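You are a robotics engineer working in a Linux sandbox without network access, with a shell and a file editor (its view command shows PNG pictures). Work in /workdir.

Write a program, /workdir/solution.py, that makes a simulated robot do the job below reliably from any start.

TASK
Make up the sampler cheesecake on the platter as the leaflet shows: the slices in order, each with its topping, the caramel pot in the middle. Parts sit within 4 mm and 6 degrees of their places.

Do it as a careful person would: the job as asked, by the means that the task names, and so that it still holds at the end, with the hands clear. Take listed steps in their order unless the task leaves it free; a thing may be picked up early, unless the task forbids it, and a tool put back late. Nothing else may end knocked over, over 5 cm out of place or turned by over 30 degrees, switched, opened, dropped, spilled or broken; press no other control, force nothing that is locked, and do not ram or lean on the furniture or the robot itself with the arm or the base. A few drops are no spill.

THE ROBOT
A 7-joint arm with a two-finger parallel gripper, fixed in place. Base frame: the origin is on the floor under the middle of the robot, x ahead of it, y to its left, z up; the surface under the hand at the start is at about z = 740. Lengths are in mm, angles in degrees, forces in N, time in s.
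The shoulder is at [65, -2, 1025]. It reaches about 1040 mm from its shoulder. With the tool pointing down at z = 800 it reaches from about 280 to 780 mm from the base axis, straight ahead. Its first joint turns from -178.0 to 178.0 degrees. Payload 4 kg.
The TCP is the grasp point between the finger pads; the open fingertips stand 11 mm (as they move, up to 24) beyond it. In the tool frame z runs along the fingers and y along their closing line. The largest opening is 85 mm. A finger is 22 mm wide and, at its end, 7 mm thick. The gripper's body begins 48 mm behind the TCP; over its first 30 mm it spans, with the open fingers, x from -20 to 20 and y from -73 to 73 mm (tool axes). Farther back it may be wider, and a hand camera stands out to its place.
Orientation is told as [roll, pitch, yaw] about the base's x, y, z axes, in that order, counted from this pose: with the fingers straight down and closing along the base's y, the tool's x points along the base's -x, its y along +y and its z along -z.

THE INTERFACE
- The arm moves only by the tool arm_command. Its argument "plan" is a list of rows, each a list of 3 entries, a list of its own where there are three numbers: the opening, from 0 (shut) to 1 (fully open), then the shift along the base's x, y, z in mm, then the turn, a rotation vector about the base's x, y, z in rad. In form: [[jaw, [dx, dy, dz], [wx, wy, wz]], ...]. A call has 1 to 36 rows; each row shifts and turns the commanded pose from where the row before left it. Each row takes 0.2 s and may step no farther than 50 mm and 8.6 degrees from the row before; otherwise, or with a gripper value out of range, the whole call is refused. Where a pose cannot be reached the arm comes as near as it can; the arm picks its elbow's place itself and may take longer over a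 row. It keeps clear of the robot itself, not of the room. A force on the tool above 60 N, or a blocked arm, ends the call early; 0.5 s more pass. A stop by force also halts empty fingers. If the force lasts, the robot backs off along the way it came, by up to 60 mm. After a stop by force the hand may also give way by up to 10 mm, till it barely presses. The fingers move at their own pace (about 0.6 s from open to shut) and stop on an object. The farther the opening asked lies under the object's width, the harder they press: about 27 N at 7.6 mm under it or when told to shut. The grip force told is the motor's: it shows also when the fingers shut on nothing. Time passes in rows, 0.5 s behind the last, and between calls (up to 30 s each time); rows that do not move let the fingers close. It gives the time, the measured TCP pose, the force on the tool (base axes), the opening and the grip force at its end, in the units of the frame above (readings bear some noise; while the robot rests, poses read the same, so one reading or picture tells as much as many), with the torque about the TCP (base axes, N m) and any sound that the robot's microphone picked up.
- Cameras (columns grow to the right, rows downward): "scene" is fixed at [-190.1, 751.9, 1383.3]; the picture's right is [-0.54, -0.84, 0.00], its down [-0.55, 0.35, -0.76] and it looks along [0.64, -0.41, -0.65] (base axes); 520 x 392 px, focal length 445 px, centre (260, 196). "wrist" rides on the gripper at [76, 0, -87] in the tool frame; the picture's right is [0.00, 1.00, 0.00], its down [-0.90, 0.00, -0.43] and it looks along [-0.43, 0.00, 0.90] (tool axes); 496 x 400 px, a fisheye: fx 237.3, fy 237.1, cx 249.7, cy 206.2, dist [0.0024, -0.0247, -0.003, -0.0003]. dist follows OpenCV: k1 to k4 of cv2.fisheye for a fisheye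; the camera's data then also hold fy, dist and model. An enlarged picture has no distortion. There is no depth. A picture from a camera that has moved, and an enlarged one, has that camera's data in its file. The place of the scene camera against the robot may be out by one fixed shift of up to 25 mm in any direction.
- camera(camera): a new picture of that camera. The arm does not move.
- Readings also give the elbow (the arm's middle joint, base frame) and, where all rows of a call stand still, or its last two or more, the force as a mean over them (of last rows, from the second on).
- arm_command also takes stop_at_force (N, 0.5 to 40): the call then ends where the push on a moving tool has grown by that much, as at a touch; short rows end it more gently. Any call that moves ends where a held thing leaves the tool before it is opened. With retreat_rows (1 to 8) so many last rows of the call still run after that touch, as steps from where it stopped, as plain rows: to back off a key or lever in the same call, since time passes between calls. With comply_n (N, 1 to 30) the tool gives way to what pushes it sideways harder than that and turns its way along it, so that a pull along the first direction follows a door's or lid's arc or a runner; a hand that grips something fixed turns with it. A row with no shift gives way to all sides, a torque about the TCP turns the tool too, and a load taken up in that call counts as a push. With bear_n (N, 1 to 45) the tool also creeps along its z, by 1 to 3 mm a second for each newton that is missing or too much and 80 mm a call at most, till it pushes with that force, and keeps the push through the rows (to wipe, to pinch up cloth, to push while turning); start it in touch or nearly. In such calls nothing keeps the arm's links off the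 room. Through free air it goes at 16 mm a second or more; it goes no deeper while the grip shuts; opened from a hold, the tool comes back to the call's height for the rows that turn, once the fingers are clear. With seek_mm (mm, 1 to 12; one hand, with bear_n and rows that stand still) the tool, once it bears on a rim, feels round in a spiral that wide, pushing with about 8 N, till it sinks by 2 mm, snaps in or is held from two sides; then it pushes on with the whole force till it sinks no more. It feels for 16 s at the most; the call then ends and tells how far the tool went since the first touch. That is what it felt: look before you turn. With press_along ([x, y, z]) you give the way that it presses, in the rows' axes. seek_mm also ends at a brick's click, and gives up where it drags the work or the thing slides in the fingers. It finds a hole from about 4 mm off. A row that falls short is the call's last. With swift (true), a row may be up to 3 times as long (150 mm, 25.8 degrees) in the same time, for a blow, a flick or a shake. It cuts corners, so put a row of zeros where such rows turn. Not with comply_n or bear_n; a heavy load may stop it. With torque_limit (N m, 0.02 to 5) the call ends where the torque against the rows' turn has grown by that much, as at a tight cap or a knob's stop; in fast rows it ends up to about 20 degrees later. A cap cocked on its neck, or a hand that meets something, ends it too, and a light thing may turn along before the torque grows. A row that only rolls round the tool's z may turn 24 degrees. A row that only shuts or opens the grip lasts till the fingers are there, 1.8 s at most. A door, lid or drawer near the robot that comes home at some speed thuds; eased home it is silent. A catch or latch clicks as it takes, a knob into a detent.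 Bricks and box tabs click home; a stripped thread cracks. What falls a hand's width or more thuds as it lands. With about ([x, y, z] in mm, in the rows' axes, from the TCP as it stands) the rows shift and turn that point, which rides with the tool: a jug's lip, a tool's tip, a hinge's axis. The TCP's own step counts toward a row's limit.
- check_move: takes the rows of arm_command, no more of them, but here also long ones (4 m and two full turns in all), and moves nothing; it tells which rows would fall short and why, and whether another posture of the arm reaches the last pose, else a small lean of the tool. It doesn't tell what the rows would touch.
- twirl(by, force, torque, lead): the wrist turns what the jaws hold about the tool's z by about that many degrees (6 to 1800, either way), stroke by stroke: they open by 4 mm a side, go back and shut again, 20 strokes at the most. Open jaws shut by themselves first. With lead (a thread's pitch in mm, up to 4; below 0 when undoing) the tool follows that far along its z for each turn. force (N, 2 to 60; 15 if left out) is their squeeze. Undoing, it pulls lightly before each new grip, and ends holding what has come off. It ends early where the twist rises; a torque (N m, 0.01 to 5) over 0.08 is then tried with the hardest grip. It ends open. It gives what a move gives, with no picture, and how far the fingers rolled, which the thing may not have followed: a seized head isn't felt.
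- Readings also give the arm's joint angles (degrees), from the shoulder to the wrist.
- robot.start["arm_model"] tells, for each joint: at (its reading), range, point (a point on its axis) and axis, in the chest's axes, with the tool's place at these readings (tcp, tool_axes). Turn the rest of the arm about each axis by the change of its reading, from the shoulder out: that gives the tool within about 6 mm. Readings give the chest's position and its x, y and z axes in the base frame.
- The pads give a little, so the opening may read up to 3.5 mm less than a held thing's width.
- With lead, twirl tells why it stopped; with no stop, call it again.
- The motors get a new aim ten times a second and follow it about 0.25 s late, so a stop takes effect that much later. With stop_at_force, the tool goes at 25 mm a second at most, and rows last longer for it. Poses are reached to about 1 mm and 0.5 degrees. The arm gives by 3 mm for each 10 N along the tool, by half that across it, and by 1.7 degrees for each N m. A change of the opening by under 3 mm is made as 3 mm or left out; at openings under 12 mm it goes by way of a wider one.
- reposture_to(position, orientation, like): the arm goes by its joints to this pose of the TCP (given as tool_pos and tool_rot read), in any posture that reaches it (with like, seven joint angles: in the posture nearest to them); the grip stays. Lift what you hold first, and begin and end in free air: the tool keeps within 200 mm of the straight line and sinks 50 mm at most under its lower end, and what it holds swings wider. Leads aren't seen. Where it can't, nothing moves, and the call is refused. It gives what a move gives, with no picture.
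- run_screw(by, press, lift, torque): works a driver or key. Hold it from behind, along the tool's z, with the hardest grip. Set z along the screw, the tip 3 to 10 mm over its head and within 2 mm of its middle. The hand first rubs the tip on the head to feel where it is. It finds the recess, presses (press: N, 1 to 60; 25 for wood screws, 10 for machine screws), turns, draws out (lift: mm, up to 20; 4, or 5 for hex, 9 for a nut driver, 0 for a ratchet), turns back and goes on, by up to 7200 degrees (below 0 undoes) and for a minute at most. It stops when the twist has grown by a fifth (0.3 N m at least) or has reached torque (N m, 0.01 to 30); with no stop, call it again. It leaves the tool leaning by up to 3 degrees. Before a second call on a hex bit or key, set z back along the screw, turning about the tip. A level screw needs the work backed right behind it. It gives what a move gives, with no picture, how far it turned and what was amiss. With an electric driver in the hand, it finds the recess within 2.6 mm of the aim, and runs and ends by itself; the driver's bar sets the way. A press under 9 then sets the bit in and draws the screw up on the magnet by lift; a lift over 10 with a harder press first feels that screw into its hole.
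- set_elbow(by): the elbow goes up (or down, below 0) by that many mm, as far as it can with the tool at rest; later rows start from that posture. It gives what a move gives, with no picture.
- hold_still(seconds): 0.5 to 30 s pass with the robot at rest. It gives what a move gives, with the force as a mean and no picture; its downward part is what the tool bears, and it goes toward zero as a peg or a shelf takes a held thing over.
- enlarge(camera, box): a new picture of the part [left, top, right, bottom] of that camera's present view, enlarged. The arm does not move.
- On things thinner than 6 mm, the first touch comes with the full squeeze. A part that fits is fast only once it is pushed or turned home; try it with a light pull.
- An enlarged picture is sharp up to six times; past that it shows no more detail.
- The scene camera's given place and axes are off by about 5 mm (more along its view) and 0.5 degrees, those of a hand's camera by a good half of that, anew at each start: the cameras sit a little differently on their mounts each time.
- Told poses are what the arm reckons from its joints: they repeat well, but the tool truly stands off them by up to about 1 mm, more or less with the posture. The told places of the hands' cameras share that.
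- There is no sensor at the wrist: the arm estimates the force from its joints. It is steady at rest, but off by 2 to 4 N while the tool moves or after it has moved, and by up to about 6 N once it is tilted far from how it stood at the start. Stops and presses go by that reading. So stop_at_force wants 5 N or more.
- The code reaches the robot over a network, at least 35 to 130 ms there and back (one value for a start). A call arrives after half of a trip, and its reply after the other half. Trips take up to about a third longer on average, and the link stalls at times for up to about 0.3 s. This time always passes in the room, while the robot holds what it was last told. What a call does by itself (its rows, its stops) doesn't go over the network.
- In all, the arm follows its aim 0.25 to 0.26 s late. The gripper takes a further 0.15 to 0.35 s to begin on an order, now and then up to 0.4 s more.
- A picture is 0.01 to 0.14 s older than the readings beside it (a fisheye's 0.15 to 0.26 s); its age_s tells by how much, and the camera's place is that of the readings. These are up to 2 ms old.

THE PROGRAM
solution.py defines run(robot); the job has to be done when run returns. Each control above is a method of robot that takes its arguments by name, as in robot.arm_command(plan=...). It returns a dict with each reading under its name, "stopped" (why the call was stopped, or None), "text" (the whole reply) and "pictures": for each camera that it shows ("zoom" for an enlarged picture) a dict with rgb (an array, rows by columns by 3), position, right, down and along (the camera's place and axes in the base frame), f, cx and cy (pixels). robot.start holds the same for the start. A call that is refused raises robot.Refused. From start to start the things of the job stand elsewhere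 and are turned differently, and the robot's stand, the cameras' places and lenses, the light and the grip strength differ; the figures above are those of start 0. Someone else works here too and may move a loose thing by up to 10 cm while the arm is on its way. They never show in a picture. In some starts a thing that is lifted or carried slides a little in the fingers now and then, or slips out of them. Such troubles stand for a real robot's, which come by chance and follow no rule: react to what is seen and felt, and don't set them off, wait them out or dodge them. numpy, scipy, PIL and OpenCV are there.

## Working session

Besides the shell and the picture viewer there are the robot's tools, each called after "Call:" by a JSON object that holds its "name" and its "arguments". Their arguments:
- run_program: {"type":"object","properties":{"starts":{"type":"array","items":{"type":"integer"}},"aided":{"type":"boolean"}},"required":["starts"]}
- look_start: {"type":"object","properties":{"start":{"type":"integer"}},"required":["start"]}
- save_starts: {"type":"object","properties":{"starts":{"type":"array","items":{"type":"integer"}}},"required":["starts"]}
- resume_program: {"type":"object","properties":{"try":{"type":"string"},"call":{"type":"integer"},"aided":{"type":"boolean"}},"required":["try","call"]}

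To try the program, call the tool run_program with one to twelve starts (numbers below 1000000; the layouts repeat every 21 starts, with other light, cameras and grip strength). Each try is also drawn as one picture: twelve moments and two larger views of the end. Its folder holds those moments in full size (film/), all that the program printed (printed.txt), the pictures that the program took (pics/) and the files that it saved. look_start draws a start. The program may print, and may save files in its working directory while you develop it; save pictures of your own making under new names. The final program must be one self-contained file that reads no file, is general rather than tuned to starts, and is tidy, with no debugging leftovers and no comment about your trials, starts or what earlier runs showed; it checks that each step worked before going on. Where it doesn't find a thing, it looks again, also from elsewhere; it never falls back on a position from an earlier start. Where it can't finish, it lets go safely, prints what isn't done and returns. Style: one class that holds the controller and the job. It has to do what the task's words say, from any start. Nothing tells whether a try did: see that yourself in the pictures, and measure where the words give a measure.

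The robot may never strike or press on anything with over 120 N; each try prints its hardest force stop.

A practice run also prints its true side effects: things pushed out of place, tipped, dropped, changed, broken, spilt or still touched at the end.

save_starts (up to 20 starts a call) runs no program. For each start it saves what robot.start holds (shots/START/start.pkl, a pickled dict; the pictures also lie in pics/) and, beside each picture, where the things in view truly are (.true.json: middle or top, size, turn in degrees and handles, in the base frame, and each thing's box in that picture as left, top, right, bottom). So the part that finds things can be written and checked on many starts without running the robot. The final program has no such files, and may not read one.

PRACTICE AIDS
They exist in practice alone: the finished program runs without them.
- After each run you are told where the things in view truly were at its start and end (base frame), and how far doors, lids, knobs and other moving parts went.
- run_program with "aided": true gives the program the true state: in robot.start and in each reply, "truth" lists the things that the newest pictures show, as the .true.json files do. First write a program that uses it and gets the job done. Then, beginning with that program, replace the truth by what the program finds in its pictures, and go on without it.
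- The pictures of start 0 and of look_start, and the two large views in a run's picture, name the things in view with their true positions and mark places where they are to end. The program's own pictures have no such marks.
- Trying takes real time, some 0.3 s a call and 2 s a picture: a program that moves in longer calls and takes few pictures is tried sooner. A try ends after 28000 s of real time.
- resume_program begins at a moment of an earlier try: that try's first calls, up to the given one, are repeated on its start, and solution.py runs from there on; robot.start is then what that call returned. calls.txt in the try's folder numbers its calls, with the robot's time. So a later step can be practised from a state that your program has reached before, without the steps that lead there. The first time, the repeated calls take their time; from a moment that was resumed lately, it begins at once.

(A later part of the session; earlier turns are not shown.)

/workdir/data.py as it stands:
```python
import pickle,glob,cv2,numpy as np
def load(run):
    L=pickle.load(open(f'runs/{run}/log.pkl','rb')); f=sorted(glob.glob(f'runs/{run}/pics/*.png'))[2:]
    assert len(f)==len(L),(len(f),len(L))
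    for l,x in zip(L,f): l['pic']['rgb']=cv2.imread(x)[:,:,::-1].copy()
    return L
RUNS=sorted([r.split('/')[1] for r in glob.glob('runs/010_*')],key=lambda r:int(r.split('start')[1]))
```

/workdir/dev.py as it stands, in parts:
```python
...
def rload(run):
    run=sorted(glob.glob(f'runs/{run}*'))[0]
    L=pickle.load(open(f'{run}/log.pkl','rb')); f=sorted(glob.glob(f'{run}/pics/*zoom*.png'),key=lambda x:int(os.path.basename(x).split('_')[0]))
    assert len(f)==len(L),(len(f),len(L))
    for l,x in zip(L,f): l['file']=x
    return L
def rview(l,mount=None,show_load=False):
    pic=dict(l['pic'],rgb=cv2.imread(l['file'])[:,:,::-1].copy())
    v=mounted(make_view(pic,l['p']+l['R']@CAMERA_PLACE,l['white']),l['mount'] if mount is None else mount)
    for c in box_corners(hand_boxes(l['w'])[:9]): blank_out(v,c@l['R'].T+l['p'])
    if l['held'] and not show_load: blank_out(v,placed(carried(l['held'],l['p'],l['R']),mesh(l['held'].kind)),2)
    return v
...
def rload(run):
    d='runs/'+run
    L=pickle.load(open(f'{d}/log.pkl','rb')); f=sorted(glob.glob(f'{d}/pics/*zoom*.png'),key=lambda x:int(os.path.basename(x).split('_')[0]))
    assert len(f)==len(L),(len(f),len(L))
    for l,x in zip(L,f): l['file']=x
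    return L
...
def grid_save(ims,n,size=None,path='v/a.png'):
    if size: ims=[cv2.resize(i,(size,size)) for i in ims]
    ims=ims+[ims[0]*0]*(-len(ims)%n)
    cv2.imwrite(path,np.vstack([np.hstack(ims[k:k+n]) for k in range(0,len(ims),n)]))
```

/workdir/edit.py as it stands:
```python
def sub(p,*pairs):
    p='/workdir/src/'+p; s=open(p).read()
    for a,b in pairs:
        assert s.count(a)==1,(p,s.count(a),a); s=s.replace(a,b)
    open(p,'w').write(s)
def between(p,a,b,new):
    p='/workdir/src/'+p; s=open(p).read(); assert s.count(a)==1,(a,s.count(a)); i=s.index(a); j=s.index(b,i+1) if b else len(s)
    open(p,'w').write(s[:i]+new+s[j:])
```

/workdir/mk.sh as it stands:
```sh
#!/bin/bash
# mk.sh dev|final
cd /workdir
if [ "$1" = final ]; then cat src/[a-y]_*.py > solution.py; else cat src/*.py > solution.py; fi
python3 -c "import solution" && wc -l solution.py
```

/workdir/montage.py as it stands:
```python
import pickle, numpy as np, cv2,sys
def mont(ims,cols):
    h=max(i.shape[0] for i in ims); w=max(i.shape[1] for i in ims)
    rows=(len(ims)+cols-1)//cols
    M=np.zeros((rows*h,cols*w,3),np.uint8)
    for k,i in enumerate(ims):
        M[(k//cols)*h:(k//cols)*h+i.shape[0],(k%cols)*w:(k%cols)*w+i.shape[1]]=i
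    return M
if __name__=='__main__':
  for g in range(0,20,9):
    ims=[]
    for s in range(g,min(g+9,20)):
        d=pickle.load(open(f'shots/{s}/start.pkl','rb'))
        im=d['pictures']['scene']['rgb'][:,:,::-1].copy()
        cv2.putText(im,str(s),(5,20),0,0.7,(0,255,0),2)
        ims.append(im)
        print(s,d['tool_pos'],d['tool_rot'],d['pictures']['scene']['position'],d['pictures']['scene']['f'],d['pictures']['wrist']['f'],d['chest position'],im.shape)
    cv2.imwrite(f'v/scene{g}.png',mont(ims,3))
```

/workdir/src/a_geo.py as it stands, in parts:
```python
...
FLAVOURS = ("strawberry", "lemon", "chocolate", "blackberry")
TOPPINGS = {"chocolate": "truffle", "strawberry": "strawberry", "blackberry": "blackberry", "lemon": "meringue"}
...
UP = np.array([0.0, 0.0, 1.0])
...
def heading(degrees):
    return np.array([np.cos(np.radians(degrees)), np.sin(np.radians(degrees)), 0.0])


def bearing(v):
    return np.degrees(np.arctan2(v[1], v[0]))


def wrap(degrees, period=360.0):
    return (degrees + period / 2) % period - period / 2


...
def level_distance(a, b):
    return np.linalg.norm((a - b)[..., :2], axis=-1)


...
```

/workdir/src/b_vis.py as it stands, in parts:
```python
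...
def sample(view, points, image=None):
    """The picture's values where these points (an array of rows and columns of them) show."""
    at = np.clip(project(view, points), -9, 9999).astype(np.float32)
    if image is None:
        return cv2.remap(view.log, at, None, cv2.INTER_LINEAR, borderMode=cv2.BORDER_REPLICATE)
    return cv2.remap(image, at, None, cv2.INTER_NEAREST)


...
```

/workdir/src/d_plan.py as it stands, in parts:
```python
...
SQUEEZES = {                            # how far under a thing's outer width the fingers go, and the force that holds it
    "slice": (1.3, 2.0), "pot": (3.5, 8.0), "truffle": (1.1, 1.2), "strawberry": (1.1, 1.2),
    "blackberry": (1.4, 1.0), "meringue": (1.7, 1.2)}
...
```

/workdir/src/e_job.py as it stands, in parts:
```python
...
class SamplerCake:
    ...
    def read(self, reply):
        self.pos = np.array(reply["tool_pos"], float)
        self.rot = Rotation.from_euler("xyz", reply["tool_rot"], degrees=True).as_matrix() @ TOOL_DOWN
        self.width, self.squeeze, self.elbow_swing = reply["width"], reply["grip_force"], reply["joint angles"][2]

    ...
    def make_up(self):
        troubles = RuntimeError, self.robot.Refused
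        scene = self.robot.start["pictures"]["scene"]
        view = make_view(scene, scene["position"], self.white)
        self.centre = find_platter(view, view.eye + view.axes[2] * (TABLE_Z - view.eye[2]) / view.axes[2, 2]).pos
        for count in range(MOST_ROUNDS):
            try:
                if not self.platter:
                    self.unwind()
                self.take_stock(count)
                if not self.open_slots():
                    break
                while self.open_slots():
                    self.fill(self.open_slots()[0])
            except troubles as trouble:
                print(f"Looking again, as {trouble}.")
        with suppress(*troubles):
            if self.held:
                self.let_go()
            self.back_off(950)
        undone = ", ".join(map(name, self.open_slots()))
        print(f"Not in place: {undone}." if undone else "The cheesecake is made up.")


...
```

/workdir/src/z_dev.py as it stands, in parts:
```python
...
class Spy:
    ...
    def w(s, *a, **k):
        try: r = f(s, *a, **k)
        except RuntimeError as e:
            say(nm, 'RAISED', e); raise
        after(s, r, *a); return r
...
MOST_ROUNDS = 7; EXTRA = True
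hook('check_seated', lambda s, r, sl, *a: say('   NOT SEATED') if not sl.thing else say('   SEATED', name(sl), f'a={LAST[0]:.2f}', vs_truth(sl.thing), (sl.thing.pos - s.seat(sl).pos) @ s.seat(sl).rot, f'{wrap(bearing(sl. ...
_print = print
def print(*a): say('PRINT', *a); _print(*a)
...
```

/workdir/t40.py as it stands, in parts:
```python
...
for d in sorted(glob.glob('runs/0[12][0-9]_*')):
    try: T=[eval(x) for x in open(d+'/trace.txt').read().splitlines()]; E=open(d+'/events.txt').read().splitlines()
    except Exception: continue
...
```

View /workdir/v/a.png

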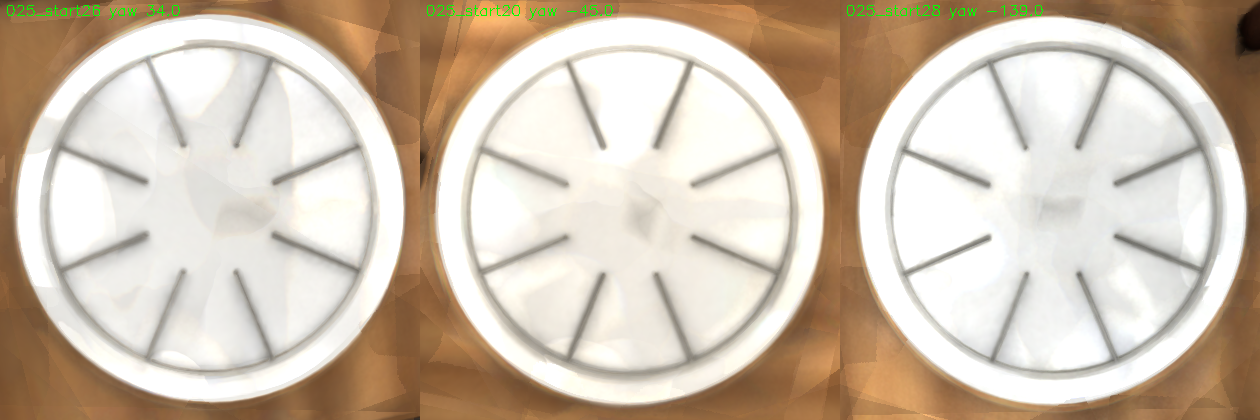

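```bash
cd /workdir && cat > t50.py <<'E'
from dev import *
ims=[]
for run in ('025_start26','025_start20','025_start28','025_start17','024_start24','024_start2'):
    L=rload(run); S=pickle.load(open(f'runs/{run}/state.pkl','rb')); T=S['table']; P=S['platter']
    back=np.cross(UP,T.right); foot=T.clutter[T.clutter[:,2]>1000]; c=foot.mean(0)
    best=max(L[:22],key=lambda l: (lambda v: sample(v,(T.clutter[(T.clutter[:,2]>760)&(T.clutter[:,2]<900)])[None,::7],v.clear).mean())(rview(l)))
    ims.append(cv2.imread(best['file']))
print([i.shape for i in ims])
grid_save(ims,3,500)
E
python3 t50.py 2>&1 | tail -3
```

```text
[(496, 496, 3), (496, 496, 3), (496, 496, 3), (496, 496, 3), (496, 496, 3), (496, 496, 3)]
```

View /workdir/v/a.png

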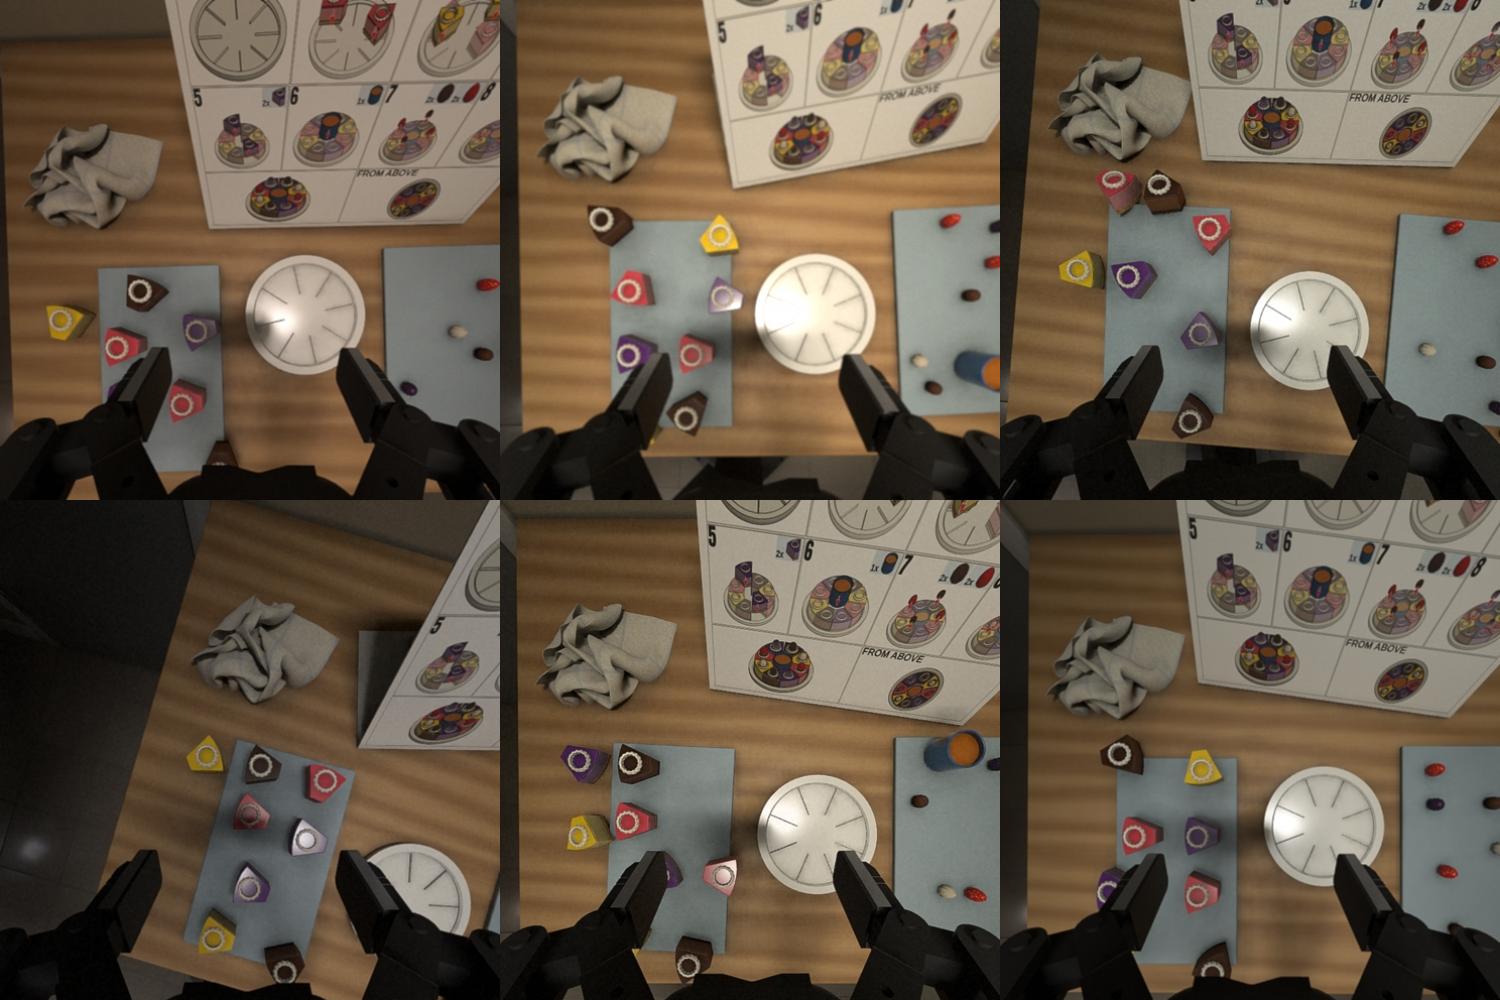

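```bash
cd /workdir && cat > t51.py <<'E'
from dev import *
import re
ims=[]
for run in ('025_start26','025_start20'):
    L=rload(run)
    ev=[l for l in open(f'runs/{run}/events.txt') if 'inspect caramel' in l][0]; p=int(re.search(r' p(\d+)',ev)[1])
    ims+=[cv2.resize(cv2.imread(l['file']),(250,250)) for l in L[p-3:p]]
L=rload('025_start28'); S=pickle.load(open('runs/025_start28/state.pkl','rb')); T=S['table']
best=max(L[:22],key=lambda l: (lambda v: sample(v,(T.clutter[(T.clutter[:,2]>760)&(T.clutter[:,2]<900)])[None,::7],v.clear).mean())(rview(l)))
im=cv2.imread(best['file'])[0:170,240:490]
top=np.hstack(ims[:3]); bot=np.hstack(ims[3:])
cv2.imwrite('v/a.png',np.hstack([np.vstack([top,bot]),cv2.resize(im,(735,500),interpolation=cv2.INTER_CUBIC)]))
E
python3 t51.py 2>&1 | tail -3
```

```text
(no output)
```

View /workdir/v/a.png

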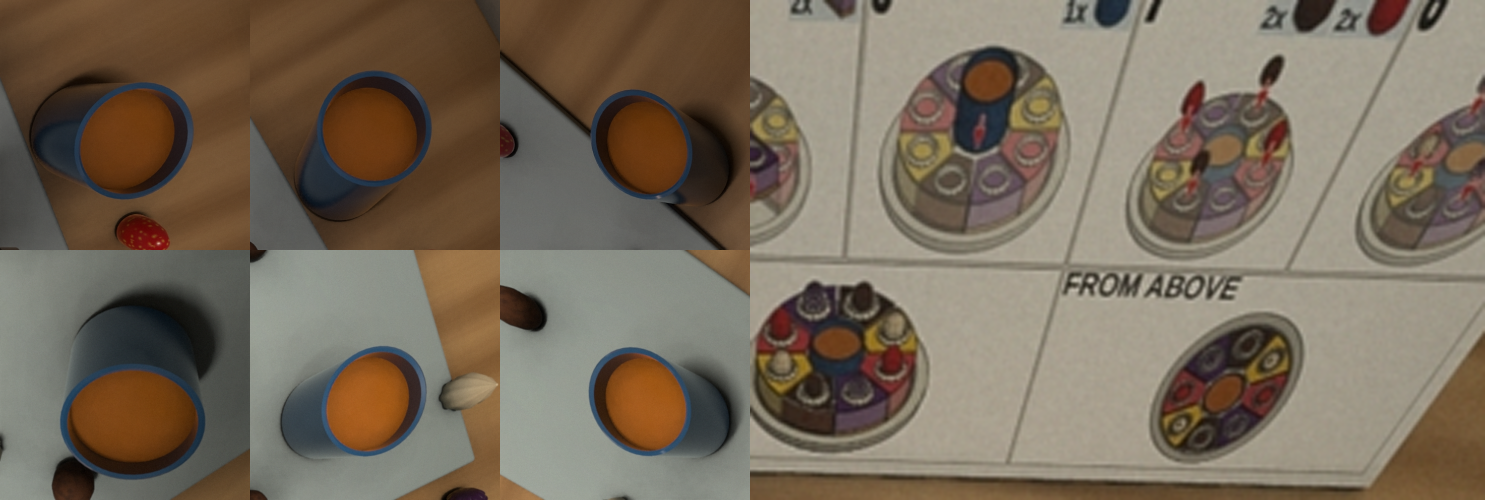

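```bash
cd /workdir && ls runs/025_start20; python3 - <<'E'
from edit import *
sub('d_plan.py',('"pot": (3.5, 8.0)','"pot": (5.0, 5.0)'))
E
cat > chk.py <<'E'
# chk.py RUNPREFIX : end state against the logged truth, plus notable events
from dev import *
import re
for d in sorted(glob.glob(f'runs/{sys.argv[1]}*')):
    try: L=pickle.load(open(d+'/log.pkl','rb')); S=pickle.load(open(d+'/state.pkl','rb'))
    except Exception as e: print(d,'no log'); continue
    ev=open(d+'/events.txt').read().split('\n'); end=[e for e in ev if 'made up' in e or 'Not in place' in e]
    p0=int(re.search(r' p(\d+)',end[0])[1]) if end else len(L)
    T=[t for l in L[p0-3:] for t in l['truth'] or []]
    worst=[0,0,0]; seen=set(); bad=[]
    P=[t for t in T if 'platter' in t['name']]
    if P:
        P=P[-1]; J=SimpleNamespace(); spin=bearing(S['platter'].rot[:,0]); spin=spin+wrap(P['yaw']-spin,45)
        for t in T:
            n=t['name']; c=np.array(t['centre'],float)
            if 'platter' in n or 'board' in n or 'cloth' in n or 'leaflet' in n: continue
            if 'pot' in n: e=level_distance(c,np.array(P['centre'],float)); k=0; a=0
            else:
                fl=n.split()[0] if 'slice' in n else [f for f,x in TOPPINGS.items() if x==n][0]
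                r=55 if 'slice' in n else 60
                e,k=min((level_distance(c,np.array(P['centre'],float)+r*heading(spin+45*k)),k) for k in range(FLAVOURS.index(fl),8,4))
                a=abs(wrap(t['yaw']-spin-45*k)) if 'slice' in n else 0
            seen.add((n,k)); w=[e,a,t.get('tilt') or 0]; worst=np.maximum(worst,w)
            if e>3 or a>4 or w[2]>3: bad.append((n,k,round(e,1),round(a,1),w[2]))
    tr=[eval(l) for l in open(d+'/trace.txt')]
    spikes=[(t[0],t[6],t[7]) for t in tr if t[7]>6.9 and not 53.7<t[6]<55.5]
    notes=[re.sub(r'^\[\d+ p\d+ ','[',e)[:70].replace('PRINT Looking again, as the ','') for e in ev if 'Looking again' in e or 'NOT SEATED' in e or 'SOUND' in e]
    print(d[5:],'OK' if end and 'made up' in end[0] and not bad else 'FAIL',len(seen),np.round(worst,1),sorted(set(bad))[:3],'aside',sum('ASIDE' in e for e in ev),'spikes',spikes[:3],'; '.join(notes)[:330])
E
python3 chk.py 025; python3 chk.py 024 | cut -c1-200; ./mk.sh dev
```

```text
calls.txt
events.txt
film
film.png
log.pkl
pics
printed.txt
solution.py
state.pkl
trace.txt
025_start14 OK 15 [1.5 1.  0. ] [] aside 1 spikes [] [t460] arm stopped: stopped in row 4: the 
025_start15 OK 15 [1.1 1.  0. ] [] aside 4 spikes [] 
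025_start17 OK 15 [1.8 1.  0. ] [] aside 1 spikes [] 
025_start18 OK 15 [1.6 1.  0. ] [] aside 1 spikes [] [t512] blackberry slice isn't where it was
025_start19 OK 16 [1.9 1.  0. ] [] aside 0 spikes [] 
025_start20 OK 15 [2.6 0.  0. ] [] aside 1 spikes [] 
025_start26 OK 15 [2.4 0.  0. ] [] aside 1 spikes [] [t596] fingers get no hold on the caramel ; [t896] meringue isn't where it was.
025_start28 OK 15 [2.2 1.  0. ] [] aside 2 spikes [] [t591] caramel pot isn't where it was.
024_start2 OK 15 [2.3 1.  0. ] [] aside 0 spikes [] 
024_start22 OK 16 [1.1 0.  0. ] [] aside 2 spikes [] 
024_start24 OK 15 [1.9 2.  0. ] [] aside 4 spikes [] 
024_start37 OK 15 [2.1 1.  0. ] [] aside 3 spikes [] 
024_start5 FAIL 10 [442.4 146.    0. ] [('blackberry', 7, np.float64(354.8), 0, 0), ('blackberry cheesecake slice', 3, np.float64(147.9), np.float64(67.0), 0), ('blackberry cheesecake slice', 3, np.fl
024_start6 OK 15 [2.2 1.  0. ] [] aside 3 spikes [] 
024_start8 OK 15 [1.8 1.  0. ] [] aside 0 spikes [] 
024_start9 OK 15 [2.2 0.  0. ] [] aside 3 spikes [] 
1486 solution.py
```

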